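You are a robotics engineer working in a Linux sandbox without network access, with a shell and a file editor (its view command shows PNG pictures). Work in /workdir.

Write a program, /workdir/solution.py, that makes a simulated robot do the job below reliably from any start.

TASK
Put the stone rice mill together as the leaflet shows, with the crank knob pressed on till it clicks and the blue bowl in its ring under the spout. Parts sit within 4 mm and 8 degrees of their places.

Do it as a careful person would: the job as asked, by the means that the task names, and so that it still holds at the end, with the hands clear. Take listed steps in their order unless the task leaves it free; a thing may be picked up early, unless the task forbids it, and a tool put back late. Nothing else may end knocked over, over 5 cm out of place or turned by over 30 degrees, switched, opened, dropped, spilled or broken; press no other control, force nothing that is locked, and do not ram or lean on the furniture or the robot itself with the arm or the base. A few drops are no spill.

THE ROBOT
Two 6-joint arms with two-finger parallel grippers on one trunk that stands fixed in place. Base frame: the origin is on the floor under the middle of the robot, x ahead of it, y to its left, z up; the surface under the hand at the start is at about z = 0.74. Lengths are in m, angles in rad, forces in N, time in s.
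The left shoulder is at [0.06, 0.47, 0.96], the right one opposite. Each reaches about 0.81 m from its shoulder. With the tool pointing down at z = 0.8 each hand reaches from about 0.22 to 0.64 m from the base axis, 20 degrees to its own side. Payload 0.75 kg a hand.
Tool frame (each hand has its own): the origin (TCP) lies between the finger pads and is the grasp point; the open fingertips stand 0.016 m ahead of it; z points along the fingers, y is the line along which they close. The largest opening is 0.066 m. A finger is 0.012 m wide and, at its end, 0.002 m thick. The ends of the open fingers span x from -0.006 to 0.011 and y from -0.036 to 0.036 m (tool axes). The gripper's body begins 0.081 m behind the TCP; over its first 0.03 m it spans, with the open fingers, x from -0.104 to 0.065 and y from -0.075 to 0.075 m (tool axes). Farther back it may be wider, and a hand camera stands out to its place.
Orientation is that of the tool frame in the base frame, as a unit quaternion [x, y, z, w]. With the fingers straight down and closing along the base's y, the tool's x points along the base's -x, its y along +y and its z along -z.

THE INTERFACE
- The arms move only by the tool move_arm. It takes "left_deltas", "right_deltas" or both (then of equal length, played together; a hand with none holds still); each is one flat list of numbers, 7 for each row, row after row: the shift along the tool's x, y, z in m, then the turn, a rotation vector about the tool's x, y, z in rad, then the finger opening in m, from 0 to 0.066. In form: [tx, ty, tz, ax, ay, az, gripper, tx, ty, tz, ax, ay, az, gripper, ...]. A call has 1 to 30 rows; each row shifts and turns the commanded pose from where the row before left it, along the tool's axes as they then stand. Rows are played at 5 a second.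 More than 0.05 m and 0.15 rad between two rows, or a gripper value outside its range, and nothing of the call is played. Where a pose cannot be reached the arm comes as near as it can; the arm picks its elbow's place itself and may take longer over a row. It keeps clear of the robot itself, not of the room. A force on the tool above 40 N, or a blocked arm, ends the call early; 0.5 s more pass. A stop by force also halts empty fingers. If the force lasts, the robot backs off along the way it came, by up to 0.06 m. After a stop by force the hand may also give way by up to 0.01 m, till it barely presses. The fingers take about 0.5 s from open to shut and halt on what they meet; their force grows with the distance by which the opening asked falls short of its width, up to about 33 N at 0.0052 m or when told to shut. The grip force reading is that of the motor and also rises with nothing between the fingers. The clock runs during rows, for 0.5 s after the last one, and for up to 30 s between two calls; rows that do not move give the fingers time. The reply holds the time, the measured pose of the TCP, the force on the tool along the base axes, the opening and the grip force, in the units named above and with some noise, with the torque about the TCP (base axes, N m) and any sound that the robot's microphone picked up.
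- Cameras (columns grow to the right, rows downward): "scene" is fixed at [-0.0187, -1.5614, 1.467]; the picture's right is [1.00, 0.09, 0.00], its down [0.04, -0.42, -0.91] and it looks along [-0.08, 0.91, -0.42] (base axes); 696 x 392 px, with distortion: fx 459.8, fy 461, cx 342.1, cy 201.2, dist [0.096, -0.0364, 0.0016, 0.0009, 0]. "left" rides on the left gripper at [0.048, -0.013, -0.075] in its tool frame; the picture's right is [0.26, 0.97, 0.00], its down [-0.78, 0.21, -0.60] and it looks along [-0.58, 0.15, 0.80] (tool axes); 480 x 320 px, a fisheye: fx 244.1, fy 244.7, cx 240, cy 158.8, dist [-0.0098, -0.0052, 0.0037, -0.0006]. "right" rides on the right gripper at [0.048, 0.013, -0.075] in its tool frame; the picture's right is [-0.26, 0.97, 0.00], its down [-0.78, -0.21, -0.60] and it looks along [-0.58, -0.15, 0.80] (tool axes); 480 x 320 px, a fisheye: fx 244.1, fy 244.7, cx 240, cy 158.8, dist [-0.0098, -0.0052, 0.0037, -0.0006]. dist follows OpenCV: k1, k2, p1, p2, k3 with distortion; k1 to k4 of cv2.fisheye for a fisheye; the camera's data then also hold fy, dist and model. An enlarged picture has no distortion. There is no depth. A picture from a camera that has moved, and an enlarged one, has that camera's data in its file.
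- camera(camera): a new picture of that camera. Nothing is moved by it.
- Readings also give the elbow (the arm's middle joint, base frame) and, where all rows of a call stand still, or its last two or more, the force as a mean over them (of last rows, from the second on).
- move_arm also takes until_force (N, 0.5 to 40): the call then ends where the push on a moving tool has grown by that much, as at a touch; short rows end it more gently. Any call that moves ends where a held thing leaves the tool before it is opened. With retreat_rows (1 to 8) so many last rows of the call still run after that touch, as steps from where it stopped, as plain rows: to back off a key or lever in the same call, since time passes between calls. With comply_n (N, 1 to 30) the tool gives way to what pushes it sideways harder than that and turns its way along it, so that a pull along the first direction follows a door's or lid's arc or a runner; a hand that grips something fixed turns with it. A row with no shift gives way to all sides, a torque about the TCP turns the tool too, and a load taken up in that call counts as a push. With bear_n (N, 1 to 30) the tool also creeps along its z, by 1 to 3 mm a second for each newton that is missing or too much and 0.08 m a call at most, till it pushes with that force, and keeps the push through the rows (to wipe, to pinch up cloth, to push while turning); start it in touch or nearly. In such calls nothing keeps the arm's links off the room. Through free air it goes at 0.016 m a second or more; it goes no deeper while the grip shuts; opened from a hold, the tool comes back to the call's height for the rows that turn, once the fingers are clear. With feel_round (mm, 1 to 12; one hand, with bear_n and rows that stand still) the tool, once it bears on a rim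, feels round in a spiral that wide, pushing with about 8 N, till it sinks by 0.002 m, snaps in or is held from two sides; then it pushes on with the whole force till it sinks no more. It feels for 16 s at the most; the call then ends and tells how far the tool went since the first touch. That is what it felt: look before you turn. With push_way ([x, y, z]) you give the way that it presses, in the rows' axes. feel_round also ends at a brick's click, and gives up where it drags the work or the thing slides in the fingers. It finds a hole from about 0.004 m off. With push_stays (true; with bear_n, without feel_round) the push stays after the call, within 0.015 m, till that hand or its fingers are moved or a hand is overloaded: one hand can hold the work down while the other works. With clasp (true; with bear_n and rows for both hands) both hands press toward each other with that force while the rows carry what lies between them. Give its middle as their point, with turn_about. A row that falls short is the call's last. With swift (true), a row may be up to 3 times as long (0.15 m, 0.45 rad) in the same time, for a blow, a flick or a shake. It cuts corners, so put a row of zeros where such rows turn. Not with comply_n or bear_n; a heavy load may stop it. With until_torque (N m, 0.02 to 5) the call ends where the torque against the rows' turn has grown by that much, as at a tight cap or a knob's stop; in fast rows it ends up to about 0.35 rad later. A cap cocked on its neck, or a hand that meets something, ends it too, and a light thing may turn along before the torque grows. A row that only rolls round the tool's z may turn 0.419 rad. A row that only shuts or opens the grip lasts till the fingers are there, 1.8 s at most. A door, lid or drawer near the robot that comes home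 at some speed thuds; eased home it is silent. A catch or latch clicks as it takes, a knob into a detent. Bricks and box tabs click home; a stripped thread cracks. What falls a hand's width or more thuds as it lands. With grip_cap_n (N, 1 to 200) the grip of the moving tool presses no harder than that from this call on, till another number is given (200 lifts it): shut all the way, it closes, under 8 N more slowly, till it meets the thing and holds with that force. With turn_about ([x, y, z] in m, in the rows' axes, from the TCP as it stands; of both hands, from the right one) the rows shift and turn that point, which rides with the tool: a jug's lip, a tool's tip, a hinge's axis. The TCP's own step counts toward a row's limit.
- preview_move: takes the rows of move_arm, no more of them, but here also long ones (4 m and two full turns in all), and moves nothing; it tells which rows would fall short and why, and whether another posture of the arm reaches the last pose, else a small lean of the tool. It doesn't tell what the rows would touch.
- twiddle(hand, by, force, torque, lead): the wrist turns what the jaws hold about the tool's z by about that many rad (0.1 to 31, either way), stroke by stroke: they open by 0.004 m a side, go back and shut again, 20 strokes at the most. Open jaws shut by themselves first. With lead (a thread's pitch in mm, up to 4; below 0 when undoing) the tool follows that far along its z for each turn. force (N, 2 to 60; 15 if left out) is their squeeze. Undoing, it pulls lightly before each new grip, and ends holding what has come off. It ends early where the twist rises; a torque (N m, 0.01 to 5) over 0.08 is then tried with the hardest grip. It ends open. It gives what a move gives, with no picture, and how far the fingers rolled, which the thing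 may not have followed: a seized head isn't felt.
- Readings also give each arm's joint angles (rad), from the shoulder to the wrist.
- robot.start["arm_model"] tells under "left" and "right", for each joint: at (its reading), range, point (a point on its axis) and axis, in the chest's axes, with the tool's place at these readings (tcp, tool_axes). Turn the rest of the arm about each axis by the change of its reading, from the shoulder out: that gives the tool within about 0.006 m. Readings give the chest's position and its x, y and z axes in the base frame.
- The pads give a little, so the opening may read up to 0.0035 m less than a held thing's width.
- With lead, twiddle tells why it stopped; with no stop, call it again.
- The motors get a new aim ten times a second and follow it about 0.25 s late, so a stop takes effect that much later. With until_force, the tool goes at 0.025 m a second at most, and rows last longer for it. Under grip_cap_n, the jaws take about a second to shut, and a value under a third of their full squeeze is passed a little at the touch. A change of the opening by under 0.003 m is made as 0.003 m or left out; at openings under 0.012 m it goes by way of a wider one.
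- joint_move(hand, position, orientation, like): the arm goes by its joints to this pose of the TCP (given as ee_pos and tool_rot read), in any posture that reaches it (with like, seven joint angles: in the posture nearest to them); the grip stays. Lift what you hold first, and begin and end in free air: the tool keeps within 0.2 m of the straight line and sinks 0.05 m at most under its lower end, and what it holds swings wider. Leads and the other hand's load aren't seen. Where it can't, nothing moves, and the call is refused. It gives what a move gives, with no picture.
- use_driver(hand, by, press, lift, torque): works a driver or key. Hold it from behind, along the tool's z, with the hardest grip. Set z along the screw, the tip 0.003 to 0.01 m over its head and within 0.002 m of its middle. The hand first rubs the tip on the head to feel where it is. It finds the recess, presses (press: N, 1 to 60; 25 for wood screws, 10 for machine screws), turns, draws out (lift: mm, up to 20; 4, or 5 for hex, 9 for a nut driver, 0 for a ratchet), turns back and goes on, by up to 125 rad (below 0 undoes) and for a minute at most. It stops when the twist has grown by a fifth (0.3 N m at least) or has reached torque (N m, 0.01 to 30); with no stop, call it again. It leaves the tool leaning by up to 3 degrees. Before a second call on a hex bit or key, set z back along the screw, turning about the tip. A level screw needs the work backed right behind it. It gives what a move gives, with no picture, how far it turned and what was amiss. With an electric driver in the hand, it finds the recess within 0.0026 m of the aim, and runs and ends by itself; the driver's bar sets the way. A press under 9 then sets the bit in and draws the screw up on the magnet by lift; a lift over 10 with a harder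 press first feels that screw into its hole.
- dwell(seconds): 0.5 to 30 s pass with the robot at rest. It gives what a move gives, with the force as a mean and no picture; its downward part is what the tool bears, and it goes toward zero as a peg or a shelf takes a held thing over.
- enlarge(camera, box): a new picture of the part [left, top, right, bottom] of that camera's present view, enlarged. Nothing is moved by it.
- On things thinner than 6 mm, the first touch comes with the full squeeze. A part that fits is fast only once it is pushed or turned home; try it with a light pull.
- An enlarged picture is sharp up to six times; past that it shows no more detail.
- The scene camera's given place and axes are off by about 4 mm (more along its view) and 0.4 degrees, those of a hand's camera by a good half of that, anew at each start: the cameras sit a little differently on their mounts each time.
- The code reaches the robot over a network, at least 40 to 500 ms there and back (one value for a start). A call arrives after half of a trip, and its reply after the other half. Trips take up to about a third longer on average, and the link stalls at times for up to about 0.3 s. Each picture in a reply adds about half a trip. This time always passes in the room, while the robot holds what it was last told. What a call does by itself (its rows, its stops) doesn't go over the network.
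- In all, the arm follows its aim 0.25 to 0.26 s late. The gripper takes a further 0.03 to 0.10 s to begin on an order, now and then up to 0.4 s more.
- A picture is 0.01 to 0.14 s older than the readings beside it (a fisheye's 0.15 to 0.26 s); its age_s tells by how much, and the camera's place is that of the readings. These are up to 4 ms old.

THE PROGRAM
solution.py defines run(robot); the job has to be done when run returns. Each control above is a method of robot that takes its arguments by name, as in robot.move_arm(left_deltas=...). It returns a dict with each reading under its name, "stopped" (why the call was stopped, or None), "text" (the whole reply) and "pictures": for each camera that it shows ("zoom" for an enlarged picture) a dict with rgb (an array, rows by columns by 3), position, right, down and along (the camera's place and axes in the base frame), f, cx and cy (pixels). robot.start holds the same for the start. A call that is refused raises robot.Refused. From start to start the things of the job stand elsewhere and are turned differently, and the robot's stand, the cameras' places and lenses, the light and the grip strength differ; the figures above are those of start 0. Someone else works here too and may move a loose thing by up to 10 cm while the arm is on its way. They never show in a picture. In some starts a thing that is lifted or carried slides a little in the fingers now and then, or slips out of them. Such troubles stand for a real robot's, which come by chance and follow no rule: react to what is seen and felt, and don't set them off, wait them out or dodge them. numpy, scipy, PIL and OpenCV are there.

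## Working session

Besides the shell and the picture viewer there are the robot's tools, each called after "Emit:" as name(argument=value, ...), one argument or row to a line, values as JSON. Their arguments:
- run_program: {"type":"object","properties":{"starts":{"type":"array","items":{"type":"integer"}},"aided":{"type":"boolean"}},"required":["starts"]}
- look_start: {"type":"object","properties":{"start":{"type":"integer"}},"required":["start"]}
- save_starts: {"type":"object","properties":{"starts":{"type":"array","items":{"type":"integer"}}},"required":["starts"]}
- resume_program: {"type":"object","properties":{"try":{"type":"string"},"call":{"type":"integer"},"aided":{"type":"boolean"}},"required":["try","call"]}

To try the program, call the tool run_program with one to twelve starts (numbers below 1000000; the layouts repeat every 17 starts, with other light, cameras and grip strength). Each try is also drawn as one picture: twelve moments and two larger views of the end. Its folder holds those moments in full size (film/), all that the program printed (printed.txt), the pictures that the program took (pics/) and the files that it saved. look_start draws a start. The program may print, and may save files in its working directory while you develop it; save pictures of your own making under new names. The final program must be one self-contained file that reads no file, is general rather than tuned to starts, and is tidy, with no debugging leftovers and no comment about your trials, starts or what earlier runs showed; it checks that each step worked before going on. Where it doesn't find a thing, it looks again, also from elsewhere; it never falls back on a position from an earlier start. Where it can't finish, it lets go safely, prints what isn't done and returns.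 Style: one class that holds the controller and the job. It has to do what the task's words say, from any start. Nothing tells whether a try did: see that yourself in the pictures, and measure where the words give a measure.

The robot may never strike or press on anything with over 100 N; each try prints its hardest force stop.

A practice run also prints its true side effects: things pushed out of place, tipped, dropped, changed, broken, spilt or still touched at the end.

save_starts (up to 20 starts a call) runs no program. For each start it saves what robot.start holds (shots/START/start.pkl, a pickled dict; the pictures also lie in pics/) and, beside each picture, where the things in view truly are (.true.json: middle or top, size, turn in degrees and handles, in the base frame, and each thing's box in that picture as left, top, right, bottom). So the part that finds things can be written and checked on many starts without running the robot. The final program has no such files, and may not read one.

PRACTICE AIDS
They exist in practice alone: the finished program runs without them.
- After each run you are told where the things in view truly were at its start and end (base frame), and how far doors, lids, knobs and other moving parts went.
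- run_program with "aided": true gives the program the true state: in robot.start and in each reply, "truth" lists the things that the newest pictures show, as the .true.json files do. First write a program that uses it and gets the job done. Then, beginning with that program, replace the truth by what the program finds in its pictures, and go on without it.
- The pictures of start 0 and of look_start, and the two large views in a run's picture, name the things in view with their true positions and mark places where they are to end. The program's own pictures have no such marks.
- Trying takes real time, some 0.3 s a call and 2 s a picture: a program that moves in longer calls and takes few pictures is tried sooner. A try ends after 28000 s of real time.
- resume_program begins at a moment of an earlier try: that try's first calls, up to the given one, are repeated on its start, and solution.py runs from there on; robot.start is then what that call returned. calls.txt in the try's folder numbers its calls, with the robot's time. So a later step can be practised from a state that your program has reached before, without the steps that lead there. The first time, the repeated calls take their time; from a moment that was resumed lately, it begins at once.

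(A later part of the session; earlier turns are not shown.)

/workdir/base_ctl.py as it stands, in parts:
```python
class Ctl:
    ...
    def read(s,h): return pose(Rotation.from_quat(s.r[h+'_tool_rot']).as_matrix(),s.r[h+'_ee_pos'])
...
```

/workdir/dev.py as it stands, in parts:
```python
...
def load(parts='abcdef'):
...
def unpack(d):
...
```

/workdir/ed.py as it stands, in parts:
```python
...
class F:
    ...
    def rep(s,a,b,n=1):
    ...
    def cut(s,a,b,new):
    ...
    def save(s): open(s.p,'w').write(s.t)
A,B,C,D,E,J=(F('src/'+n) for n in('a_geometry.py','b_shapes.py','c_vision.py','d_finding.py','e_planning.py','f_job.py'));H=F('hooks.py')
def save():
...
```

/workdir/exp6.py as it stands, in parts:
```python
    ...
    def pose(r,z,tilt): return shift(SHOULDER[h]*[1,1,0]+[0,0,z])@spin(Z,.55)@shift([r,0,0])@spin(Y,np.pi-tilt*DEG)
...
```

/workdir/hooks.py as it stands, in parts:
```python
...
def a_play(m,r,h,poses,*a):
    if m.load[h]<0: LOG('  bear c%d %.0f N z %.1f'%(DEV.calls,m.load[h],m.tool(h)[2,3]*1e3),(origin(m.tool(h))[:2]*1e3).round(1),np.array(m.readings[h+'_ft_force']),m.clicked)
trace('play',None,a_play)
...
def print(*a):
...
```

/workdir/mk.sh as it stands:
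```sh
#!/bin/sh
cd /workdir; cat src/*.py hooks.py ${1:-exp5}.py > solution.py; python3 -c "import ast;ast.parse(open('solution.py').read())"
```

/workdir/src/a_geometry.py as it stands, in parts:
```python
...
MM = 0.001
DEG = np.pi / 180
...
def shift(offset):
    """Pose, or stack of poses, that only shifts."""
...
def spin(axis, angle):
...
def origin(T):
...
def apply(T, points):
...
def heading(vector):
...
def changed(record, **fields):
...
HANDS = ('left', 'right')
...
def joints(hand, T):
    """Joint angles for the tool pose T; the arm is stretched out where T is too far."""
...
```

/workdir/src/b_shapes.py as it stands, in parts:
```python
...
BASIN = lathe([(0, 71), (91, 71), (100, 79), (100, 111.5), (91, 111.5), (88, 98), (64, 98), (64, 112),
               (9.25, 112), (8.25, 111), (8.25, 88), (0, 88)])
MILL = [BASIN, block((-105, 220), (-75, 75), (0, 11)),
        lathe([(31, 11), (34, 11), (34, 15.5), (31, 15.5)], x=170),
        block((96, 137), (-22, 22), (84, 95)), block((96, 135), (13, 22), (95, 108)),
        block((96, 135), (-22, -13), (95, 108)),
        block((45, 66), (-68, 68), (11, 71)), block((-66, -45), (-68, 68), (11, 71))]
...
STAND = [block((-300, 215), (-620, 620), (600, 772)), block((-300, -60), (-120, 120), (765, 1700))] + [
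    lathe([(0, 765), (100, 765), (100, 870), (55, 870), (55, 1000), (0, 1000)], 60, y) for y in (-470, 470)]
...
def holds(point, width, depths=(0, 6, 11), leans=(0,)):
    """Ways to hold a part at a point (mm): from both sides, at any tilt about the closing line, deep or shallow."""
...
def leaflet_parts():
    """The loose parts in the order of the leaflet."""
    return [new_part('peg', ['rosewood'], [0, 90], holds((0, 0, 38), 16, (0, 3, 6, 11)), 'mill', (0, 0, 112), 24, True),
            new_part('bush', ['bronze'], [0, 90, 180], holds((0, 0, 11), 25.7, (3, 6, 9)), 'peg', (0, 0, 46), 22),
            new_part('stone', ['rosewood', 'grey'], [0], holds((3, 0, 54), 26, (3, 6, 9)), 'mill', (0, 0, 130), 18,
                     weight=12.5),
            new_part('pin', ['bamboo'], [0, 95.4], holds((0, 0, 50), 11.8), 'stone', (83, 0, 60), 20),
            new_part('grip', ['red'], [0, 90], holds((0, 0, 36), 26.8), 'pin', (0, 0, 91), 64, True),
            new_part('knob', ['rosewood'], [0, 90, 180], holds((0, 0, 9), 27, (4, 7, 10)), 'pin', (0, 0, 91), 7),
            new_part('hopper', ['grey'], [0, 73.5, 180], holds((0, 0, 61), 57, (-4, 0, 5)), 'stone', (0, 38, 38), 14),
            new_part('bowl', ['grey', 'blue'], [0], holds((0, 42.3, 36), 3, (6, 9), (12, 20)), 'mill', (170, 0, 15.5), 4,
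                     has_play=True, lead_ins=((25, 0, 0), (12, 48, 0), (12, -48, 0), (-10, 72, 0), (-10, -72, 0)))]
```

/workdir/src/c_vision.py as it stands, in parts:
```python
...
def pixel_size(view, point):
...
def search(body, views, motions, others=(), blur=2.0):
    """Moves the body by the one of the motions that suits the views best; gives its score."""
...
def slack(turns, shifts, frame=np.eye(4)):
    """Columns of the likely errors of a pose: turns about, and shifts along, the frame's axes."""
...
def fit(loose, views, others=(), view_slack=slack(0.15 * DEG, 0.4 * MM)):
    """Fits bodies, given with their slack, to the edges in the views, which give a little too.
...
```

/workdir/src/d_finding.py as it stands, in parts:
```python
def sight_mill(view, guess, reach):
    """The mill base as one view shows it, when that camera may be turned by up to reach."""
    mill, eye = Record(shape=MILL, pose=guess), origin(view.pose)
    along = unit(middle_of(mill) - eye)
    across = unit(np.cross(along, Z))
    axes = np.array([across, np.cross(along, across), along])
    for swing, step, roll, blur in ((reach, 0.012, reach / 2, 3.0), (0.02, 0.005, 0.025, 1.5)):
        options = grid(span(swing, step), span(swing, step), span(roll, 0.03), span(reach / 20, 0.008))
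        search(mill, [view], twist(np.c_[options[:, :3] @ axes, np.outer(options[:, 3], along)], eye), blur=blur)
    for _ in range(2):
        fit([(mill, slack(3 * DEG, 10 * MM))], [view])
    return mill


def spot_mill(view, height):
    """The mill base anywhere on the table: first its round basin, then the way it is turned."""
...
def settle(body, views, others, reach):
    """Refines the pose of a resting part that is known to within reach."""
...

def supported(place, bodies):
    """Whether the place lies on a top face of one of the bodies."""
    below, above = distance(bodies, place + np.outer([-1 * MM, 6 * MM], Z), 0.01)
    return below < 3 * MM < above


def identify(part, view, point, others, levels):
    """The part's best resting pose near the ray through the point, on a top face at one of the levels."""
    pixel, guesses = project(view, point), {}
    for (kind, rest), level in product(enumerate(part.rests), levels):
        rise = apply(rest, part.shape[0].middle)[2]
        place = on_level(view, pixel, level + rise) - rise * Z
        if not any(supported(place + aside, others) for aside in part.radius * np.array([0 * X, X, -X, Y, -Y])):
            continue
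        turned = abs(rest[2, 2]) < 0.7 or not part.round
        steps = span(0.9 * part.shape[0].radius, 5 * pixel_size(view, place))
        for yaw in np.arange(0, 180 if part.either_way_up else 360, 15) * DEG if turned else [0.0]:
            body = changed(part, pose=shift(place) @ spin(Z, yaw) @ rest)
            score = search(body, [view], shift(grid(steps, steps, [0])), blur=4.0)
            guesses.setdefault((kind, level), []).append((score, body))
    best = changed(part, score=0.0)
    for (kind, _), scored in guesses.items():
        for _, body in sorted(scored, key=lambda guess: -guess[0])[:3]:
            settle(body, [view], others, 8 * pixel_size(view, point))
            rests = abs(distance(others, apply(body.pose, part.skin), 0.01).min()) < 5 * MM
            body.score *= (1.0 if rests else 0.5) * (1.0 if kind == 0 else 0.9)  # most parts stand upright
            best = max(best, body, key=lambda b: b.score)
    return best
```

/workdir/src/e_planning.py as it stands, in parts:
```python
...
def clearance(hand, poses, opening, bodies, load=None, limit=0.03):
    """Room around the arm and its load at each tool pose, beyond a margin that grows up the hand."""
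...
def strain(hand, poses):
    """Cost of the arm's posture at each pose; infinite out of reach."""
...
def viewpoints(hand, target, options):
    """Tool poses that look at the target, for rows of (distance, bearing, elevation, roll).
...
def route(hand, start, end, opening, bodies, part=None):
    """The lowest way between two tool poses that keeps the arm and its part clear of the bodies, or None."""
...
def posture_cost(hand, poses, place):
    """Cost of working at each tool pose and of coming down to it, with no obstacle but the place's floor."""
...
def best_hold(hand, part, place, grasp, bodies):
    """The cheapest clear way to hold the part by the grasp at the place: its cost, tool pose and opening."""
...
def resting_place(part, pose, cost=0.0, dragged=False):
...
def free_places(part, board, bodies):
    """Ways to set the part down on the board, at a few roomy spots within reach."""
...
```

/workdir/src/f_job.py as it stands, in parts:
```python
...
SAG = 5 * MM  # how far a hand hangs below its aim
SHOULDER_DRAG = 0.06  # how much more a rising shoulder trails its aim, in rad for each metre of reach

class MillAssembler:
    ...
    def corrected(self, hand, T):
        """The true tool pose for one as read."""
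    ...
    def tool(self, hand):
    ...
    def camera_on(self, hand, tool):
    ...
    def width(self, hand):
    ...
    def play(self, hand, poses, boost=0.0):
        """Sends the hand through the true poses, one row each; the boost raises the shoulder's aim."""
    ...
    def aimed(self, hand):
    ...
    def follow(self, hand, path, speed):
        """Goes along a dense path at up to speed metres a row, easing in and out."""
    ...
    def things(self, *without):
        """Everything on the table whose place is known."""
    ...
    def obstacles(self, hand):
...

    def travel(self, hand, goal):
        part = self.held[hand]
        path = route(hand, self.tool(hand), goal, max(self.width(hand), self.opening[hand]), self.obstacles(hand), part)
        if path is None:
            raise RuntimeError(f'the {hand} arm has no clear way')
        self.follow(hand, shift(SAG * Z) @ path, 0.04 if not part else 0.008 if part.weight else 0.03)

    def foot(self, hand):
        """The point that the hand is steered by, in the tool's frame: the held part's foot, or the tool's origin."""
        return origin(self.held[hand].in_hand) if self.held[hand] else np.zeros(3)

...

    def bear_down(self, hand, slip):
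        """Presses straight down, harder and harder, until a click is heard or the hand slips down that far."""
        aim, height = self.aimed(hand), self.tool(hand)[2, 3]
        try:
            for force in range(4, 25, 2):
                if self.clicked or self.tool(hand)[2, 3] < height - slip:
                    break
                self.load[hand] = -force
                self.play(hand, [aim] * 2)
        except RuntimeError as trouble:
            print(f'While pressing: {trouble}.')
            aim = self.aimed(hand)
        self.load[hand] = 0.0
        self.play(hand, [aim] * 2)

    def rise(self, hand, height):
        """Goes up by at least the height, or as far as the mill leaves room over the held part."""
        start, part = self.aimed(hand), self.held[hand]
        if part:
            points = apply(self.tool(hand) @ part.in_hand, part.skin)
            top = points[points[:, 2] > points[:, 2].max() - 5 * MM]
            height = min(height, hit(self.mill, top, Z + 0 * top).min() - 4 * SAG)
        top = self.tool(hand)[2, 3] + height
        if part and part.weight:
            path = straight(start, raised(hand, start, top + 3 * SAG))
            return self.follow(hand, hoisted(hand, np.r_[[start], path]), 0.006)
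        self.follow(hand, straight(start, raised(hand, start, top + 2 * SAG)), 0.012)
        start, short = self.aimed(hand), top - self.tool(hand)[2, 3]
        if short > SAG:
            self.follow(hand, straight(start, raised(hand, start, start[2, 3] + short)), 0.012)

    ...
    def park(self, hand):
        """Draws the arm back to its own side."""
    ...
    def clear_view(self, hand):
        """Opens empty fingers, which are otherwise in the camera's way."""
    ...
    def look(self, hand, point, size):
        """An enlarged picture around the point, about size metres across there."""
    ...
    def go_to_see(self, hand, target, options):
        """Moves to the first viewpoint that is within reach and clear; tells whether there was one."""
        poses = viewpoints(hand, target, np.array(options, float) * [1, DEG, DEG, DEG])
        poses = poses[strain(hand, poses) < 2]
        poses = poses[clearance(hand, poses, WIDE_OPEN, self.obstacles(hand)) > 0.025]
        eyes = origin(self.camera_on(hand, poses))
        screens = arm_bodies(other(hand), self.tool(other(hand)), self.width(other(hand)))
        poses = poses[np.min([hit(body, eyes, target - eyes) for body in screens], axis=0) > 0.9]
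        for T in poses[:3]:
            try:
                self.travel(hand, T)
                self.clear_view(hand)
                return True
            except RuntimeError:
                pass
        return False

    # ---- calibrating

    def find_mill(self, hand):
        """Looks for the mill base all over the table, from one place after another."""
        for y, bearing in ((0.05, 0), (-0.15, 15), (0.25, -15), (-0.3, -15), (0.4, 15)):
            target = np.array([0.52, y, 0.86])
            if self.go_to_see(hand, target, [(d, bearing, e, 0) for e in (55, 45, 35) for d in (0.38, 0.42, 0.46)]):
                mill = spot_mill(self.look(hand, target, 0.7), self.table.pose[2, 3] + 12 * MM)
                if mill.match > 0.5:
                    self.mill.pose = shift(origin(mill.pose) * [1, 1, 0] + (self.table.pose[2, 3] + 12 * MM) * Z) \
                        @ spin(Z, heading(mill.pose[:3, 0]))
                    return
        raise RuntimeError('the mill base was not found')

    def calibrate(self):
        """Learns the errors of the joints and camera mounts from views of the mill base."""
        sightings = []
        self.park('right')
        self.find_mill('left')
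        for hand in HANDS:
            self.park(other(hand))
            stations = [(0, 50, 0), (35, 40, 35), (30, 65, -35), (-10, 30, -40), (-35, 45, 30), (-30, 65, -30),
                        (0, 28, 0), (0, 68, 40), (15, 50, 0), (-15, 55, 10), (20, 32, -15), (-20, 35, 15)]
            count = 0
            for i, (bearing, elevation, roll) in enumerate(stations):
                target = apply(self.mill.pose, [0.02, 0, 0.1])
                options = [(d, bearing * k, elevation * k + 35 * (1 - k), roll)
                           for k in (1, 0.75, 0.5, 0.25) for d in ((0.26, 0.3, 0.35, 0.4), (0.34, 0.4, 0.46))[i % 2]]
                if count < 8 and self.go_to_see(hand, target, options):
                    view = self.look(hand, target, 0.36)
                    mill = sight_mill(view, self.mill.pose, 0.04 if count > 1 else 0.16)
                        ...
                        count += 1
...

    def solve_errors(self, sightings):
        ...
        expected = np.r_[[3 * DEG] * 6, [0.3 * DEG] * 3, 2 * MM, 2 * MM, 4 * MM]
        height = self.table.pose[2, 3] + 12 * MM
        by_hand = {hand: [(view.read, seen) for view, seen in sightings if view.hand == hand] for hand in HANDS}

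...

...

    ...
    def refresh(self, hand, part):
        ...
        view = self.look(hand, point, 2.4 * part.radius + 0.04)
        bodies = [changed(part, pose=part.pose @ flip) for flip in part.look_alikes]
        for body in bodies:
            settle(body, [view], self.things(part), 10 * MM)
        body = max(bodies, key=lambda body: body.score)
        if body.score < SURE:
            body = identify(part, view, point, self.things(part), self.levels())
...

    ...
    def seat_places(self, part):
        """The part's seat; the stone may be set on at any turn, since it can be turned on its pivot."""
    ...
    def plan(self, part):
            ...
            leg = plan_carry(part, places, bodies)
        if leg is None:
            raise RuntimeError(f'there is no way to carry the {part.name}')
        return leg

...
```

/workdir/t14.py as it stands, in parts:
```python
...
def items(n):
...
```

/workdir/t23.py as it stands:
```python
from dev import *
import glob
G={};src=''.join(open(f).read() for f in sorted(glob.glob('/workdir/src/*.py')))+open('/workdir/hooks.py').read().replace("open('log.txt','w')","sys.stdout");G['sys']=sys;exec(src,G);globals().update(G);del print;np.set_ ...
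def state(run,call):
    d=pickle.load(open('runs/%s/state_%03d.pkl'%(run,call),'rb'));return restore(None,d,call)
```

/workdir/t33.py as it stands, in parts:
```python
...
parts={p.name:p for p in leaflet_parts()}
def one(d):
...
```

Emit:
resume_program(
  try="035_start112",
  call=592,
  aided=true,
)

```text
start 112: the program ran to its end; ended at 899 s after 41 calls; force stops 3, the hardest at 42 N; side effects: none; picture: runs/036_start112/film.png
truly, at the start (base frame, m): mill base middle [0.491, -0.099, 0.808], turned -90.0 degrees; pivot peg middle [0.492, -0.459, 0.775], turned -36.0 degrees; bronze bush middle [0.402, -0.388, 0.761], turned 126.0 degrees; top stone middle [0.497, 0.211, 0.782], turned 45.0 degrees; crank pin middle [0.453, -0.391, 0.797], turned -86.0 degrees; crank grip middle [0.295, 0.057, 0.779], turned 0.0 degrees; rice hopper middle [0.663, -0.427, 0.761], turned -92.0 degrees; small blue bowl middle [0.309, -0.217, 0.773], turned -177.0 degrees; crank knob middle [0.284, 0.227, 0.762], turned -82.0 degrees; mill board middle [0.451, -0.072, 0.753], turned -90.0 degrees
truly, at the end (base frame, m): mill base middle [0.492, -0.1, 0.808], turned -90.0 degrees; bronze bush middle [0.493, -0.042, 0.873], turned 81.0 degrees; top stone middle [0.493, -0.025, 0.894], turned 90.0 degrees; crank pin middle [0.494, 0.04, 0.949], turned -169.0 degrees; crank grip middle [0.494, 0.039, 0.956], turned -105.0 degrees; rice hopper middle [0.663, -0.427, 0.761], turned -92.0 degrees; small blue bowl middle [0.309, -0.217, 0.773], turned -177.0 degrees; crank knob middle [0.494, 0.04, 0.998], turned 41.0 degrees; mill board middle [0.451, -0.072, 0.753], turned -90.0 degrees; mill leaflet middle [0.813, 0.159, 0.873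], turned -80.0 degrees
```

```bash
cd /workdir; grep -v -E '^    (rev|rose)|File|^    [a-z~^][a-z ]' runs/036_start112/log.txt | cut -c1-190 | head -60; export OMP_NUM_THREADS=1; python3 - <<'E'
import pickle
D=pickle.load(open('/workdir/runs/036_start112/data.pkl','rb'));print([(v['call'],v['hand']) for v in D['views']])
E
```

```text
  fingers 595 66.0 -> 66.1  0N
  poke left [ 5.  0. 24.] [ 0.57  0.   -0.82]
  watch 2 0.24
    s602 err [  0.1  -0.9 -25.7] [ 0.  -0.2 -0.2] aim [ 1.4 -3.   7.6] F [3. 1. 5.]
    s603 err [ -0.   -0.5 -15.3] [ 0.1 -0.3 -0.2] aim [ 1.3 -3.2  9. ] F [5. 1. 5.]
    s604 err [-0.6  0.5 -9.9] [ 0.2 -0.1 -0. ] aim [ 0.7 -2.6  9.3] F [7. 0. 4.]
    s605 err [-0.5  0.5 -6.2] [ 0.2 -0.2  0.1] aim [ 0.4 -2.2 10.5] F [7. 0. 5.]
    s606 err [-0.3 -0.9 -2. ] [-0.4 -0.3  0. ] aim [ 0.3 -3.3 13.2] F [9. 1. 4.]
    s607 err [-0.3  0.1  1.9] [-0.2 -0.2  0. ] aim [ 0.1 -2.9 15.5] F [12. -1.  4.]
  approached c607 [-0.1  0.2  1.9]
    s608 err [-0.5  0.2 -0.2] [-0.2 -0.1 -0.1] aim [-0.  -2.9 14.5] F [13. -0.  6.]
    s609 err [-1.1  0.2 -0. ] [-0.2  0.2 -0. ] aim [-0.6 -2.8 12.6] F [14. -0.  5.]
    s610 err [-1.3  0.3 -0. ] [-0.2  0.3 -0.1] aim [-0.8 -2.8 10.6] F [17. -1.  8.]
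  pressed c610 to 0.0
  bear c611 -4 N z 1025.8 [492.7  42.4] [ 9.1 -8.1 14.3] False
   truth [('pin', [0.494, 0.04, 0.949], 0), ('grip', [0.494, 0.039, 0.956], 0), ('knob', [0.494, 0.04, 0.997], 1)]
  bear c613 -6 N z 1025.5 [491.8  43.5] [-1.8  1.  10.3] False
   truth [('pin', [0.494, 0.04, 0.949], 0), ('grip', [0.494, 0.039, 0.956], 0), ('knob', [0.494, 0.041, 0.997], 4)]
  bear c615 -8 N z 1024.7 [491.4  43.1] [-4.8  4.7 11.7] False
   truth [('pin', [0.494, 0.04, 0.949], 0), ('grip', [0.494, 0.039, 0.956], 0), ('knob', [0.493, 0.04, 0.997], 7)]
  bear c617 -10 N z 1024.6 [491.2  43.2] [-3.2  4.  15.7] False
   truth [('pin', [0.494, 0.04, 0.949], 0), ('grip', [0.494, 0.039, 0.956], 0), ('knob', [0.493, 0.04, 0.997], 7)]
  bear c619 -12 N z 1024.5 [491.1  43.2] [ 8.2 -8.5 27.1] False
   truth [('pin', [0.494, 0.04, 0.949], 0), ('grip', [0.494, 0.039, 0.956], 0), ('knob', [0.493, 0.04, 0.997], 7)]
  bear c621 -14 N z 1024.4 [490.6  43.6] [-7.7  8.4 20.4] False
   truth [('pin', [0.494, 0.04, 0.949], 1), ('grip', [0.494, 0.039, 0.956], 1), ('knob', [0.493, 0.041, 0.997], 9)]
  bear c623 -16 N z 1024.3 [490.5  43.6] [ 1.2 -1.4 31. ] False
   truth [('pin', [0.494, 0.04, 0.949], 0), ('grip', [0.494, 0.039, 0.956], 0), ('knob', [0.493, 0.041, 0.997], 9)]
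  bear c625 -18 N z 1024.2 [490.7  43.7] [-6.7  7.1 28.6] False
   truth [('pin', [0.494, 0.04, 0.949], 0), ('grip', [0.494, 0.039, 0.956], 0), ('knob', [0.493, 0.041, 0.997], 9)]
  bear c627 -20 N z 1024.2 [490.6  43.8] [-5.6  7.  33.2] False
   truth [('pin', [0.494, 0.04, 0.949], 1), ('grip', [0.494, 0.039, 0.956], 1), ('knob', [0.493, 0.041, 0.997], 9)]
  bear c629 -22 N z 1024.0 [490.7  44.5] [-3.8  3.8 39. ] False
   truth [('pin', [0.494, 0.04, 0.949], 1), ('grip', [0.494, 0.04, 0.956], 1), ('knob', [0.493, 0.041, 0.997], 10)]
  STOP stopped in row 2 (left hand): the force on the tool passed its limit at 42 N (the readings are from after the stop); the commanded pose is now the measured one
  RAISE play the left arm was stopped: stopped in row 2 (left hand): the force on the tool passed its limit at 42 N (the readings are from after the stop); the commanded pose is now the meas
PRINT While pressing: the left arm was stopped: stopped in row 2 (left hand): the force on the tool passed its limit at 42 N (the readings are from after the stop); the commanded pose is now
Traceback (most recent call last):
RuntimeError: the knob did not click

SNAP 633 end
[(600, 'left'), (601, 'right'), (612, 'right'), (614, 'right'), (616, 'right'), (618, 'right'), (620, 'right'), (622, 'right'), (624, 'right'), (626, 'right'), (628, 'right'), (630, 'right')]
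```

```bash
cd /workdir; export OMP_NUM_THREADS=1; python3 fv.py size=380 cols=4 036_start112 v612 v614 v618 v628
```

```text
(no output)
```

View /tmp/a.png

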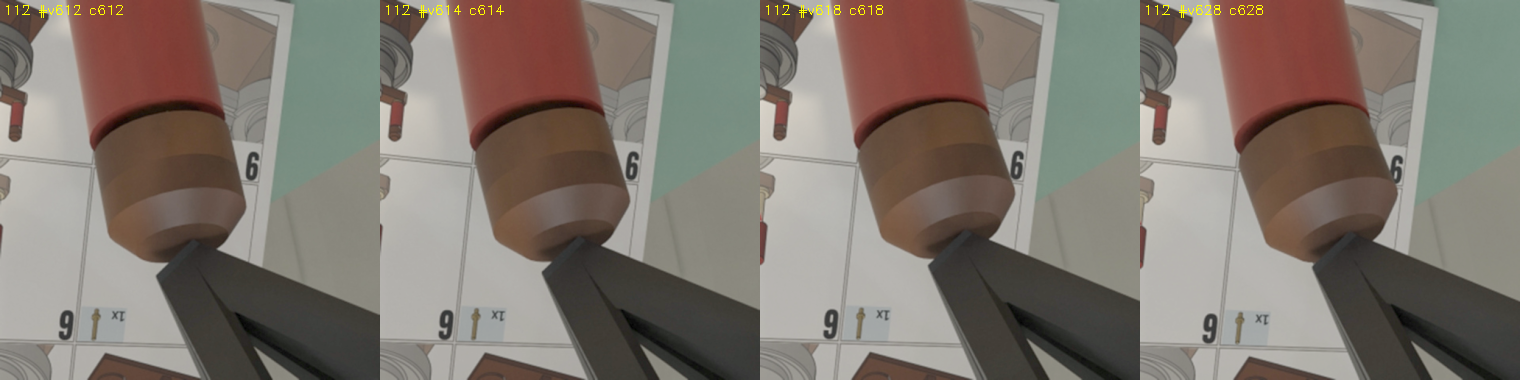

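```bash
cd /workdir; cat > e1.py <<'E'
from ed import *
J.cut('''    def bear_down(self''','''    def rise(self''','''    def bear_down(self, hand, slip):
        """Presses down, harder and harder, until a click is heard or the hand slips down that far.

        The hand is kept from drifting sideways, which would cock the part.
        """
        aim, start = self.aimed(hand), origin(self.tool(hand))
        try:
            for force in np.minimum(np.arange(2, 24), 18):
                drift = origin(self.tool(hand)) - start
                if self.clicked or drift[2] < -slip:
                    break
                aim, self.load[hand] = shift(-1.2 * drift * [1, 1, 0]) @ aim, -force
                self.play(hand, [aim])
        except RuntimeError as trouble:
            print(f'While pressing: {trouble}.')
            aim = self.aimed(hand)
        self.load[hand] = 0.0
        self.play(hand, [shift((origin(self.tool(hand)) - origin(aim)) * [1, 1, 0]) @ aim] * 2)

''')
save()
E
python3 e1.py; ./mk.sh exp13; sed -i 's/  bear c%d %.0f N z %.1f/  bear c%d %.0f N z %.1f/' hooks.py
```

```text
(no output)
```

Emit:
resume_program(
  try="035_start112",
  call=592,
  aided=true,
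)

```text
start 112: the program ran to its end; ended at 894 s after 36 calls; force stops 0; side effects: none; picture: runs/037_start112/film.png
truly, at the start (base frame, m): mill base middle [0.491, -0.099, 0.808], turned -90.0 degrees; pivot peg middle [0.492, -0.459, 0.775], turned -36.0 degrees; bronze bush middle [0.402, -0.388, 0.761], turned 126.0 degrees; top stone middle [0.497, 0.211, 0.782], turned 45.0 degrees; crank pin middle [0.453, -0.391, 0.797], turned -86.0 degrees; crank grip middle [0.295, 0.057, 0.779], turned 0.0 degrees; rice hopper middle [0.663, -0.427, 0.761], turned -92.0 degrees; small blue bowl middle [0.309, -0.217, 0.773], turned -177.0 degrees; crank knob middle [0.284, 0.227, 0.762], turned -82.0 degrees; mill board middle [0.451, -0.072, 0.753], turned -90.0 degrees
truly, at the end (base frame, m): mill base middle [0.492, -0.1, 0.808], turned -90.0 degrees; top stone middle [0.493, -0.025, 0.894], turned 90.0 degrees; crank pin middle [0.494, 0.04, 0.949], turned -169.0 degrees; crank grip middle [0.494, 0.039, 0.956], turned -104.0 degrees; rice hopper middle [0.663, -0.427, 0.761], turned -92.0 degrees; small blue bowl middle [0.309, -0.217, 0.773], turned -177.0 degrees; crank knob middle [0.494, 0.04, 0.996], turned 42.0 degrees; mill board middle [0.451, -0.072, 0.753], turned -90.0 degrees; mill leaflet middle [0.813, 0.159, 0.873], turned -80.0 degrees
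```

```bash
cd /workdir; grep -E 'bear|truth|PRINT|TEXT|Error|pressed' runs/037_start112/log.txt | sed -E "s/truth.*'knob', //" | cut -c1-120 | paste - - | cut -c1-170
```

```text
  pressed c612 to -0.2	  bear c613 -2 N z 1025.8 [492.5  41.6] [ 8.3 -8.3 11.4] False
   [0.495, 0.04, 0.997], 0)]	  bear c615 -3 N z 1025.7 [492.2  41.9] [-4.3  5.   4.4] False
   [0.494, 0.04, 0.997], 1)]	  bear c617 -4 N z 1025.8 [492.5  41.6] [-5.7  6.3  6.9] False
   [0.495, 0.039, 0.997], 0)]	  bear c619 -5 N z 1025.6 [493.1  41.4] [-7.4  9.   7.3] False
   [0.495, 0.039, 0.997], 0)]	  bear c621 -6 N z 1025.8 [493.8  40.7] [-7.5  7.5  8.8] False
   [0.495, 0.039, 0.997], 1)]	  bear c623 -7 N z 1025.7 [493.9  40.2] [ 6.7 -5.6 19.4] False
   [0.496, 0.038, 0.997], 1)]	  TEXT heard: snap
  bear c625 -8 N z 1024.5 [492.7  40.7] [ 5.8 -5.3 20.5] True	   [0.495, 0.039, 0.996], 1)]
```

```bash
cd /workdir; export OMP_NUM_THREADS=1; rm resume.txt; grep -E 'SNAP|^   [a-z]+ 1.00|calib|board' runs/035_start111/log.txt | cut -c1-120; grep -E 'PLAN (bush|peg)|^   (bush|bowl|hopper|pin) 1.00' runs/03[23]_start9/log.txt | cut -c1-140; cat > t41.py <<'E'
from t23 import *
m=state('035_start111',173);p=m.parts['bush']
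bodies=m.things(p)
def show(name,place):
    for hand in HANDS:
        c=sum(posture_cost(hand,place.poses@p.grasps.poses[:,None],place)).min(1)
        ks=np.argsort(c)[:np.isfinite(c).sum()]
        r=[best_hold(hand,p,place,p.grasps.poses[k],bodies).cost for k in ks[:60]]
        print(name,hand,len(ks),np.array(c[ks[:6]]),np.sort(r)[:6])
show('rest',resting_place(p,p.pose));show('seat',m.seat_places(p)[0])
fp=free_places(p,m.board,bodies[2:]);print(len(fp),{tuple(origin(f.poses[0]).round(2)[:2]) for f in fp})
E
python3 t41.py
```

```text
calibrated 38 [501.39 145.7  752.71] -2.0609820016495877 cpu 25
board 48 [483.25 185.2  752.71] -88.22688434647178 cpu 1
SNAP 48 
   peg 1.00 [ 393.4 -271.1  749.4] t90 y90 
   bush 1.00 [ 401.3 -119.7  763.1] t180 y180 
   stone 1.00 [557.3 427.9 771.8] t0 y166 
   pin 1.00 [ 588.8 -227.3  798.8] t0 y0 
   grip 1.00 [396.  364.4 781.1] t0 y0 
   knob 1.00 [313.9 258.4 763.2] t0 y0 
   hopper 1.00 [ 635.4 -135.   786. ] t0 y0 
   bowl 1.00 [ 317.5 -114.2  773.3] t0 y0
SNAP 147 
SNAP 159 
SNAP 166 
SNAP 173 end
rest left 0 [] []
rest right 0 [] []
seat left 75 [0.018 0.018 0.018 0.033 0.033 0.033] [0.211 0.265 0.282 0.36  0.447 0.546]
seat right 12 [2.605 2.712 2.73  2.76  2.869 3.237] [3.678 3.937 4.078 4.593   inf   inf]
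120 {(np.float64(0.51), np.float64(0.31)), (np.float64(0.42), np.float64(-0.19)), (np.float64(0.34), np.float64(0.0)), (np.float64(0.35), np.float64(-0.01)), (np.float64(0.45), np.float64(0.31)), (np.float64(0.4), np.float64(-0.17)), (np.float64(0.51), np.float64(0.3)), (np.float64(0.42), np.float64(-0.2)), (np.float64(0.45), np.float64(0.3)), (np.float64(0.4), np.float64(-0.18)), (np.float64(0.36), np.float64(0.01)), (np.float64(0.34), np.float64(0.15)), (np.float64(0.46), np.float64(0.31)), (np.float64(0.45), np.float64(0.29)), (np.float64(0.52), np.float64(0.31)), (np.float64(0.4), np.float64(-0.19)), (np.float64(0.34), np.float64(0.14)), (np.float64(0.52), np.float64(0.3)), (np.float64(0.41), np.float64(-0.16)), (np.float64(0.46), np.float64(0.3)), (np.float64(0.34), np.float64(0.01)), (np.float64(0.41), np.float64(-0.17)), (np.float64(0.46), np.float64(0.29)), (np.float64(0.34), np.float64(0.13)), (np.float64(0.35), np.float64(0.0)), (np.float64(0.41), np.float64(-0.18)), (np.float64(0.35), np.float64(0.15)), (np.float64(0.42), np.float64(-0.17)), (np.float64(0.5), np.float64(0.31)), (np.float64(0.36), np.float64(-0.0)), (np.float64(0.41), np.float64(-0.19)), (np.float64(0.44), np.float64(0.31)), (np.float64(0.35), np.float64(0.14)), (np.float64(0.5), np.float64(0.3)), (np.float64(0.42), np.float64(-0.18)), (np.float64(0.41), np.float64(-0.2)), (np.float64(0.44), np.float64(0.3)), (np.float64(0.35), np.float64(0.13)), (np.float64(0.35), np.float64(0.01))}
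```

```bash
cd /workdir; export OMP_NUM_THREADS=1; cat > t42.py <<'E'
from t23 import *
import re as _re
for d in sorted(glob.glob('runs/03[45]_*')):
    run=d[5:]
    if run.endswith('110'): continue
    log=open(d+'/log.txt').read();D=pickle.load(open(d+'/data.pkl','rb'));V={v['call']:v for v in D['views']}
    snaps=sorted(int(x) for x in _re.findall(r'SNAP (\d+)',log));out=[]
    for name in('bush','knob'):
      for kind,i,t in _re.findall(r'(refresh|identify)#(\d+) %s (?:0\.[4-9]\d|1\.00) \[[^]]*\] t(\d+)'%name,log):
        (b,),(c,)=D['fits'][int(i)];m=state(run,max([s for s in snaps if s<=c] or snaps[:1]));p=m.parts[name];p.pose=b.pose
        if int(t)>150: p.pose=p.pose@p.look_alikes[1]
        v=unpack(V[c]);s=[]
        for f in p.look_alikes:
            q=changed(p,pose=p.pose@f);G['_settle'](q,[v],m.things(p),.01);s.append(q.score)
        out.append('%s%s%s %.2f/%.2f'%(name[0],kind[0],'' if t=='0' else '(t%s)'%t,*s))
    print(run,' '.join(out))
E
python3 t42.py; cat > t43.py <<'E'
from t23 import *
import re as _re
def plate(v,mill):
    return search(Record(shape=MILL[1:],pose=mill.pose),[v],np.eye(4)[None],[Record(shape=MILL[:1],pose=mill.pose)],1.0)
for d in sorted(glob.glob('runs/035_*')):
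    run=d[5:];log=open(d+'/log.txt').read();D=pickle.load(open(d+'/data.pkl','rb'));n=int(_re.search(r'calibrated (\d+)',log).group(1))
    m=state(run,int(_re.search(r'SNAP (\d+)',log).group(1)));out=[]
    for v in D['views']:
        if v['call']>n: break
        v=unpack(v);v.pose=m.camera_on(v.hand,m.corrected(v.hand,v.read));v.blockers=[changed(v.blockers[0],pose=m.corrected(v.hand,v.read))]
        mill=Record(shape=MILL,pose=m.mill.pose)
        for _ in range(2): G['_fit']([(mill,slack(3*DEG,.01))],[v])
        out.append('%.0f/%.0f:%.0f'%(100*mill.match,100*plate(v,mill),100*joints(v.hand,v.read)[2]))
    print(run[9:],' '.join(out))
E
python3 t43.py
```

```text
034_start1 bi 0.75/0.58 br 0.68/0.47 ki 0.74/0.33 kr 0.77/0.26
034_start11 bi 0.75/0.63 br 0.69/0.36 ki 0.83/0.61 kr 0.82/0.25
034_start14 bi 0.88/0.74 bi 0.68/0.52 br 0.68/0.52 ki 0.74/0.16 kr 0.75/0.24
034_start4 bi 0.86/0.84 br 0.66/0.50 br 0.73/0.56 ki(t180) 0.46/0.59 kr 0.92/0.49 kr 0.77/0.26
034_start5 bi(t90) 0.74/0.65 br(t91) 0.71/0.56 ki 0.73/0.35 kr 0.80/0.23
034_start7 bi 0.76/0.63 br 0.69/0.56 br 0.70/0.56 ki 0.79/0.14 ki 0.73/0.32 kr 0.73/0.32 kr 0.87/0.30
035_start102 bi 0.76/0.63 br 0.68/0.53 ki 0.78/0.41 kr 0.63/0.20
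035_start104 bi 0.80/0.65 br 0.58/0.44 br 0.78/0.60 ki 0.65/0.16 kr 0.84/0.36
035_start105 bi 0.75/0.58 br 0.81/0.54 ki 0.80/0.32 kr 0.74/0.23
035_start108 bi 0.77/0.65 br 0.66/0.45 br 0.77/0.57 ki 0.75/0.22 ki 0.61/0.19 kr 0.61/0.19 kr 0.68/0.27
035_start111 bi(t180) 0.80/0.61 ki 0.87/0.42
035_start112 bi 0.74/0.62 bi 0.73/0.62 br 0.73/0.62 br 0.72/0.56 ki 0.84/0.41 kr 0.84/0.25
035_start114 bi 0.71/0.60 br 0.75/0.57 ki 0.80/0.21 kr 0.79/0.32
035_start115 bi 0.78/0.57 bi 0.80/0.56 br 0.80/0.56 ki 0.80/0.54 kr 0.77/0.21
035_start117 bi 0.84/0.66 br 0.64/0.57 bi 0.75/0.69 br 0.60/0.56 ki(t180) 0.47/0.77 kr(t180) 0.37/0.77 kr(t180) 0.32/0.59 kr(t90) 0.71/0.53
035_start118 bi 0.77/0.57 br 0.80/0.60 ki 0.76/0.31 kr 0.86/0.25
102 89/51:99 87/48:83 85/64:80 88/65:55 82/65:180 85/54:114 87/58:87 78/52:170 86/58:107 89/59:136 88/50:136 89/54:101 87/64:210 88/65:161 89/71:92 85/53:205 89/66:43
104 89/61:100 87/64:123 86/58:114 87/63:53 84/65:196 88/64:138 87/66:116 81/53:187 86/61:80 86/51:52 84/58:58 86/56:57 82/56:150 86/57:56 85/59:94 78/54:135 84/65:54
105 88/47:101 88/53:53 86/62:55 88/61:82 83/63:167 86/50:86 87/64:58 81/57:153 87/57:79 88/52:98 86/50:113 88/52:99 84/65:195 87/62:137 88/69:114 82/55:187 88/63:81
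108 89/56:101 88/60:131 87/66:127 88/67:86 83/69:205 88/54:153 89/61:78 81/66:198 88/67:104 86/62:55 85/53:69 87/54:55 83/58:154 86/60:57 86/60:102 80/49:140 86/50:60
110 71/9:99 67/2:43 69/-1:58 35/2:31 78/10:100 67/2:45 73/-1:55 67/2:52 62/3:148 73/2:52 66/3:92 59/1:134 74/3:107 66/1:144 64/2:138 69/5:97 66/2:212 69/-1:161 66/1:95 69/2:206 69/4:53
111 88/50:100 87/55:148 85/65:145 89/54:115 82/64:218 86/65:171 88/64:110 78/39:214 89/65:81 87/66:49 85/61:48 86/58:54 82/63:138 87/60:67 85/61:71 81/52:120 87/60:89
112 89/49:99 86/57:76 86/65:69 87/63:47 83/63:176 86/50:107 86/59:79 82/56:164 86/65:98 84/60:141 85/48:134 86/54:97 84/60:208 85/56:158 87/66:89 80/52:203 86/57:110
114 85/47:100 86/58:60 86/65:82 88/65:55 83/64:159 86/51:72 86/65:108 79/61:145 86/61:57 86/62:121 85/54:116 87/53:60 82/63:197 85/64:141 86/67:46 81/52:189 86/56:85
115 89/58:100 87/57:114 87/64:99 89/67:79 84/65:187 87/52:126 87/60:102 83/61:178 88/61:58 89/63:55 87/54:59 89/52:83 86/63:169 89/61:92 89/67:53 85/53:156 90/54:84
117 87/63:99 89/63:184 87/66:178 88/65:161 84/69:240 85/52:203 87/63:117 83/73:241 86/61:133 85/50:60 84/50:79 86/49:77 84/51:73 85/57:59 85/56:65 84/53:69
118 87/49:99 87/52:51 86/65:56 87/64:86 84/67:171 85/52:94 87/58:60 80/60:158 87/62:88 88/65:104 87/52:99 89/54:83 86/62:187 87/60:127 88/67:102 84/53:178 88/58:56
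```

```bash
cd /workdir; cat > e1.py <<'E'
from ed import *
C.rep('''    """The mill base as one view shows it, when that camera may be turned by up to reach."""''','''    """The mill base as one view shows it, when that camera may be turned by up to reach, or None."""''')
C.rep('''        fit([(mill, slack(3 * DEG, 10 * MM))], [view])
    return mill
''','''        fit([(mill, slack(3 * DEG, 10 * MM))], [view])
    plate, basin = changed(mill, shape=MILL[1:]), changed(mill, shape=[BASIN])  # the basin alone fits at any turn
    return mill if mill.match > 0.5 and search(plate, [view], np.eye(4)[None], [basin], 1.0) > 0.28 else None
''')
D.rep('''def supported(place, bodies):''','''def settled(part, view, others, reach):
    """A resting part with its pose refined, either way up if the two look alike."""
    bodies = [changed(part, pose=part.pose @ flip) for flip in part.look_alikes]
    for body in bodies:
        settle(body, [view], others, reach)
    return max(bodies, key=lambda body: body.score * (0.9 if body.pose[2, 2] < -0.7 else 1.0))


def supported(place, bodies):''')
D.rep('''            settle(body, [view], others, 8 * pixel_size(view, point))
            rests =''','''            body = settled(body, view, others, 8 * pixel_size(view, point))
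            rests =''')
D.rep("    for (kind, _), scored in guesses.items():","    for scored in guesses.values():")
D.rep("(1.0 if kind == 0 else 0.9)  # most","(1.0 if body.pose[2, 2] > 0.7 else 0.9)  # most")
J.rep('''        bodies = [changed(part, pose=part.pose @ flip) for flip in part.look_alikes]
        for body in bodies:
            settle(body, [view], self.things(part), 10 * MM)
        body = max(bodies, key=lambda body: body.score)
''','''        body = settled(part, view, self.things(part), 10 * MM)
''')
B.rep("holds((0, 0, 11), 25.7, (3, 6, 9))","holds((0, 0, 11), 25.7, (3, 6, 9, 13))")
J.cut('''    def travel(self, hand, goal):''','''    def foot(self''','''    def try_travel(self, hand, goal):
        """Takes the hand to the pose along a clear way; tells whether there was one."""
        part, opening = self.held[hand], max(self.width(hand), self.opening[hand])
        path = route(hand, self.tool(hand), goal, opening, self.obstacles(hand), part)
        if path is not None:
            self.follow(hand, shift(SAG * Z) @ path, 0.04 if not part else 0.008 if part.weight else 0.03)
        return path is not None

    def travel(self, hand, goal):
        if not self.try_travel(hand, goal):
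            raise RuntimeError(f'the {hand} arm has no clear way')

''')
J.rep('''        poses = poses[strain(hand, poses) < 2]
''','''        poses = poses[(strain(hand, poses) < 2) & (joints(hand, poses)[:, 2] > BENT_ELBOW)]
''')
J.cut('''        for T in poses[:3]:
            try:''','''    # ---- calibrating''','''        arrived = any(self.try_travel(hand, T) for T in poses[:3])
        if arrived:
            self.clear_view(hand)
        return arrived

''')
J.rep('''SHOULDER_DRAG = 0.06''','''BENT_ELBOW = 0.68  # with a straighter elbow the joints' friction reads as a large force on the tool
SHOULDER_DRAG = 0.06''')
J.rep('''                if mill.match > 0.5:
                    self.mill.pose = shift(origin(mill.pose) * [1, 1, 0] + (self.table.pose[2, 3] + 12 * MM) * Z) \\
                        @ spin(Z, heading(mill.pose[:3, 0]))
                    return''','''                if mill:
                    self.mill.pose = shift([*origin(mill.pose)[:2], height]) @ spin(Z, heading(mill.pose[:3, 0]))
                    return''')
J.rep('''mill = spot_mill(self.look(hand, target, 0.7), self.table.pose[2, 3] + 12 * MM)''','''mill = spot_mill(self.look(hand, target, 0.7), height)''')
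J.rep('''        for y, bearing in ((0.05, 0), (-0.15, 15)''','''        height = self.table.pose[2, 3] + 12 * MM
        for y, bearing in ((0.05, 0), (-0.15, 15)''')
J.rep("for e in (55, 45, 35) for d in (0.38, 0.42, 0.46)]","for e in (55, 45, 35, 25) for d in (0.38, 0.44, 0.5)]")
J.rep('''        sightings = []
        self.park('right')''','''        sightings, self.errors = [], {hand: np.zeros(12) for hand in HANDS}
        self.park('right')''')
J.rep('''for d in ((0.26, 0.3, 0.35, 0.4), (0.34, 0.4, 0.46))[i % 2]]''','''for d in (0.26, 0.3, 0.34, 0.38, 0.42, 0.46)[2 * (i % 2):]]''')
J.rep('''                    if mill.match > 0.5:
                        sightings''','''                    if mill:
                        sightings''')
J.rep('''        if leg is None:
            raise RuntimeError(f'there is no way to carry''','''        if leg is None:
            part.score = 0.0  # it may have been seen wrongly
            raise RuntimeError(f'there is no way to carry''')
J.rep("shift(-1.2 * drift * [1, 1, 0])","shift(drift * [-1, -1, 0])")
save()
E
python3 e1.py; ./mk.sh; export OMP_NUM_THREADS=1; cat > t44.py <<'E'
from t23 import *
# which calibration stations are feasible, for the mills of all layouts
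T={};exec(open('truth_dev.py').read(),T)
m=state('035_start102',42) if 0 else None
import re as _re
m=state('035_start102',int(_re.search(r'SNAP (\d+)',open('runs/035_start102/log.txt').read()).group(1)))
stations = [(0, 50, 0), (35, 40, 35), (30, 65, -35), (-10, 30, -40), (-35, 45, 30), (-30, 65, -30),(0, 28, 0), (0, 68, 40), (15, 50, 0), (-15, 55, 10), (20, 32, -15), (-20, 35, 15)]
for L in range(17):
    t={t['name']:t for t in T['TRUTH'][L]}['mill base'];P=shift([*t['centre'][:2],0.752])@spin(Z,t['yaw']*DEG)@shift([-0.0575,0,0]);target=apply(P,[.02,0,.1])
    hand='left' if target[1]<0 else 'right';o=[]
    for i,(b,e,r) in enumerate(stations):
        options=np.array([(d,b*k,e*k+35*(1-k),r) for k in (1,.75,.5,.25) for d in (0.26, 0.3, 0.34, 0.38, 0.42, 0.46)[2 * (i % 2):]])
        poses=viewpoints(hand,target,options*[1,DEG,DEG,DEG]);ok=(strain(hand,poses)<2)&(joints(hand,poses)[:,2]>BENT_ELBOW)&(clearance(hand,poses,.066,[m.table,Record(shape=STAND,pose=np.eye(4)),Record(shape=MILL,pose=P)])>.025)
        o.append('%.0f/%.0f/%.0f'%(options[ok][0,0]*100,*options[ok][0,1:3]) if ok.any() else '--')
    print(L,hand[0],target[:2].round(2),' '.join(o))
E
python3 t44.py
```

```text
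Traceback (most recent call last):
  File "/workdir/e1.py", line 2, in <module>
    C.rep('''    """The mill base as one view shows it, when that camera may be turned by up to reach."""''','''    """The mill base as one view shows it, when that camera may be turned by up to reach, or None."""''')
    ~~~~~^^^^^^^^^^^^^^^^^^^^^^^^^^^^^^^^^^^^^^^^^^^^^^^^^^^^^^^^^^^^^^^^^^^^^^^^^^^^^^^^^^^^^^^^^^^^^^^^^^^^^^^^^^^^^^^^^^^^^^^^^^^^^^^^^^^^^^^^^^^^^^^^^^^^^^^^^^^^^^^^^^^^^^^^^^^^^^^^^^^^^^^^^^^^^^^^^^^^^^^^^^^^^^^^
  File "/workdir/ed.py", line 5, in rep
    assert s.t.count(a)>=1,('missing',a);assert n!=1 or s.t.count(a)==1,('many',a);s.t=s.t.replace(a,b);return s
           ^^^^^^^^^^^^^^^
AssertionError: ('missing', '    """The mill base as one view shows it, when that camera may be turned by up to reach."""')
Traceback (most recent call last):
  File "/workdir/t44.py", line 13, in <module>
    poses=viewpoints(hand,target,options*[1,DEG,DEG,DEG]);ok=(strain(hand,poses)<2)&(joints(hand,poses)[:,2]>BENT_ELBOW)&(clearance(hand,poses,.066,[m.table,Record(shape=STAND,pose=np.eye(4)),Record(shape=MILL,pose=P)])>.025)
                                                                                                             ^^^^^^^^^^
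NameError: name 'BENT_ELBOW' is not defined
```

```bash
cd /workdir; cat ed.py; grep -n 'def sight_mill\|def colour_spots\|def silhouette\|def holds' src/*.py
```

```text
# helper for editing src files
class F:
    def __init__(s,p): s.p='/workdir/'+p;s.t=open(s.p).read()
    def rep(s,a,b,n=1):
        assert s.t.count(a)>=1,('missing',a);assert n!=1 or s.t.count(a)==1,('many',a);s.t=s.t.replace(a,b);return s
    def cut(s,a,b,new):
        assert s.t.count(a)==1,('count',s.t.count(a),a);i=s.t.index(a);j=s.t.index(b,i) if b else len(s.t);s.t=s.t[:i]+new+s.t[j:];return s
    def save(s): open(s.p,'w').write(s.t)
A,B,C,D,E,J=(F('src/'+n) for n in('a_geometry.py','b_shapes.py','c_vision.py','d_finding.py','e_planning.py','f_job.py'));H=F('hooks.py')
def save():
    for f in(A,B,C,D,E,J,H): f.save()
src/b_shapes.py:189:def holds(point, width, depths=(0, 6, 11), leans=(0,)):
src/d_finding.py:3:def sight_mill(view, guess, reach):
src/d_finding.py:79:def silhouette(view, bodies):
src/d_finding.py:92:def colour_spots(view, part, known, height):
```

```bash
cd /workdir; export OMP_NUM_THREADS=1; sed -i 's/^C\.rep/D.rep/' e1.py; python3 e1.py && ./mk.sh && python3 t44.py
```

```text
0 l [ 0.48 -0.06] 26/0/50 34/35/40 34/22/58 34/-10/30 26/-35/45 34/-15/50 26/0/28 34/0/52 26/15/50 34/-11/50 26/20/32 34/-20/35
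1 l [ 0.49 -0.06] 26/0/50 34/35/40 26/15/50 34/-10/30 26/-35/45 34/-15/50 26/0/28 34/0/52 26/15/50 34/-11/50 26/20/32 34/-20/35
2 r [0.56 0.08] 38/0/46 38/26/39 42/15/50 34/-10/30 38/-35/45 34/-8/42 26/0/28 34/0/43 38/11/46 34/-8/45 26/20/32 34/-20/35
3 l [ 0.54 -0.05] 34/0/50 34/26/39 26/15/50 34/-10/30 26/-35/45 34/-8/42 26/0/28 34/0/52 38/15/50 34/-11/50 26/20/32 34/-20/35
4 r [0.49 0.11] 46/0/50 34/26/39 30/15/50 34/-10/30 26/-35/45 34/-8/42 26/0/28 38/0/52 30/11/46 34/-8/45 26/20/32 34/-20/35
5 r [0.54 0.01] 26/0/50 34/35/40 34/22/58 34/-10/30 26/-35/45 34/-15/50 26/0/28 34/0/52 26/15/50 34/-11/50 26/20/32 34/-20/35
6 r [0.53 0.09] 34/0/46 34/26/39 34/15/50 34/-10/30 30/-35/45 34/-8/42 26/0/28 34/0/43 34/11/46 34/-8/45 26/20/32 34/-20/35
7 r [0.59 0.04] 34/0/46 34/26/39 34/15/50 34/-10/30 30/-35/45 34/-8/42 26/0/28 34/0/43 34/11/46 34/-8/45 26/20/32 34/-20/35
8 l [ 0.54 -0.11] 38/0/46 42/26/39 26/8/42 34/-10/30 30/-26/42 34/-8/42 26/0/28 34/0/43 42/11/46 34/-8/45 26/20/32 34/-20/35
9 r [0.52 0.14] 46/0/46 46/26/39 30/8/42 34/-10/30 30/-26/42 34/-8/42 26/0/28 34/0/43 34/8/42 38/-8/45 26/20/32 34/-20/35
10 l [ 0.49 -0.06] 26/0/50 34/35/40 26/15/50 34/-10/30 26/-35/45 34/-15/50 26/0/28 34/0/52 30/15/50 34/-11/50 26/20/32 34/-20/35
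11 l [ 0.49 -0.15] 38/0/46 42/26/39 26/8/42 34/-10/30 30/-26/42 34/-8/42 26/0/28 34/0/43 42/11/46 34/-8/45 26/20/32 34/-20/35
12 l [ 0.54 -0.07] 46/0/50 34/26/39 30/15/50 34/-10/30 26/-35/45 34/-8/42 26/0/28 38/0/52 30/11/46 34/-8/45 26/20/32 34/-20/35
13 r [0.54 0.04] 30/0/50 34/26/39 26/15/50 34/-10/30 26/-35/45 38/-15/50 26/0/28 34/0/52 34/15/50 34/-11/50 26/20/32 34/-20/35
14 r [0.59 0.04] 34/0/46 34/26/39 34/15/50 34/-10/30 30/-35/45 34/-8/42 26/0/28 34/0/43 34/11/46 34/-8/45 26/20/32 34/-20/35
15 r [0.5  0.26] 46/0/39 42/9/36 -- 34/-10/30 46/-18/40 -- 30/0/28 -- 46/4/39 -- 38/20/32 42/-20/35
16 l [ 0.55 -0.04] 30/0/50 34/26/39 26/15/50 34/-10/30 26/-35/45 38/-15/50 26/0/28 34/0/52 34/15/50 34/-11/50 26/20/32 34/-20/35
```

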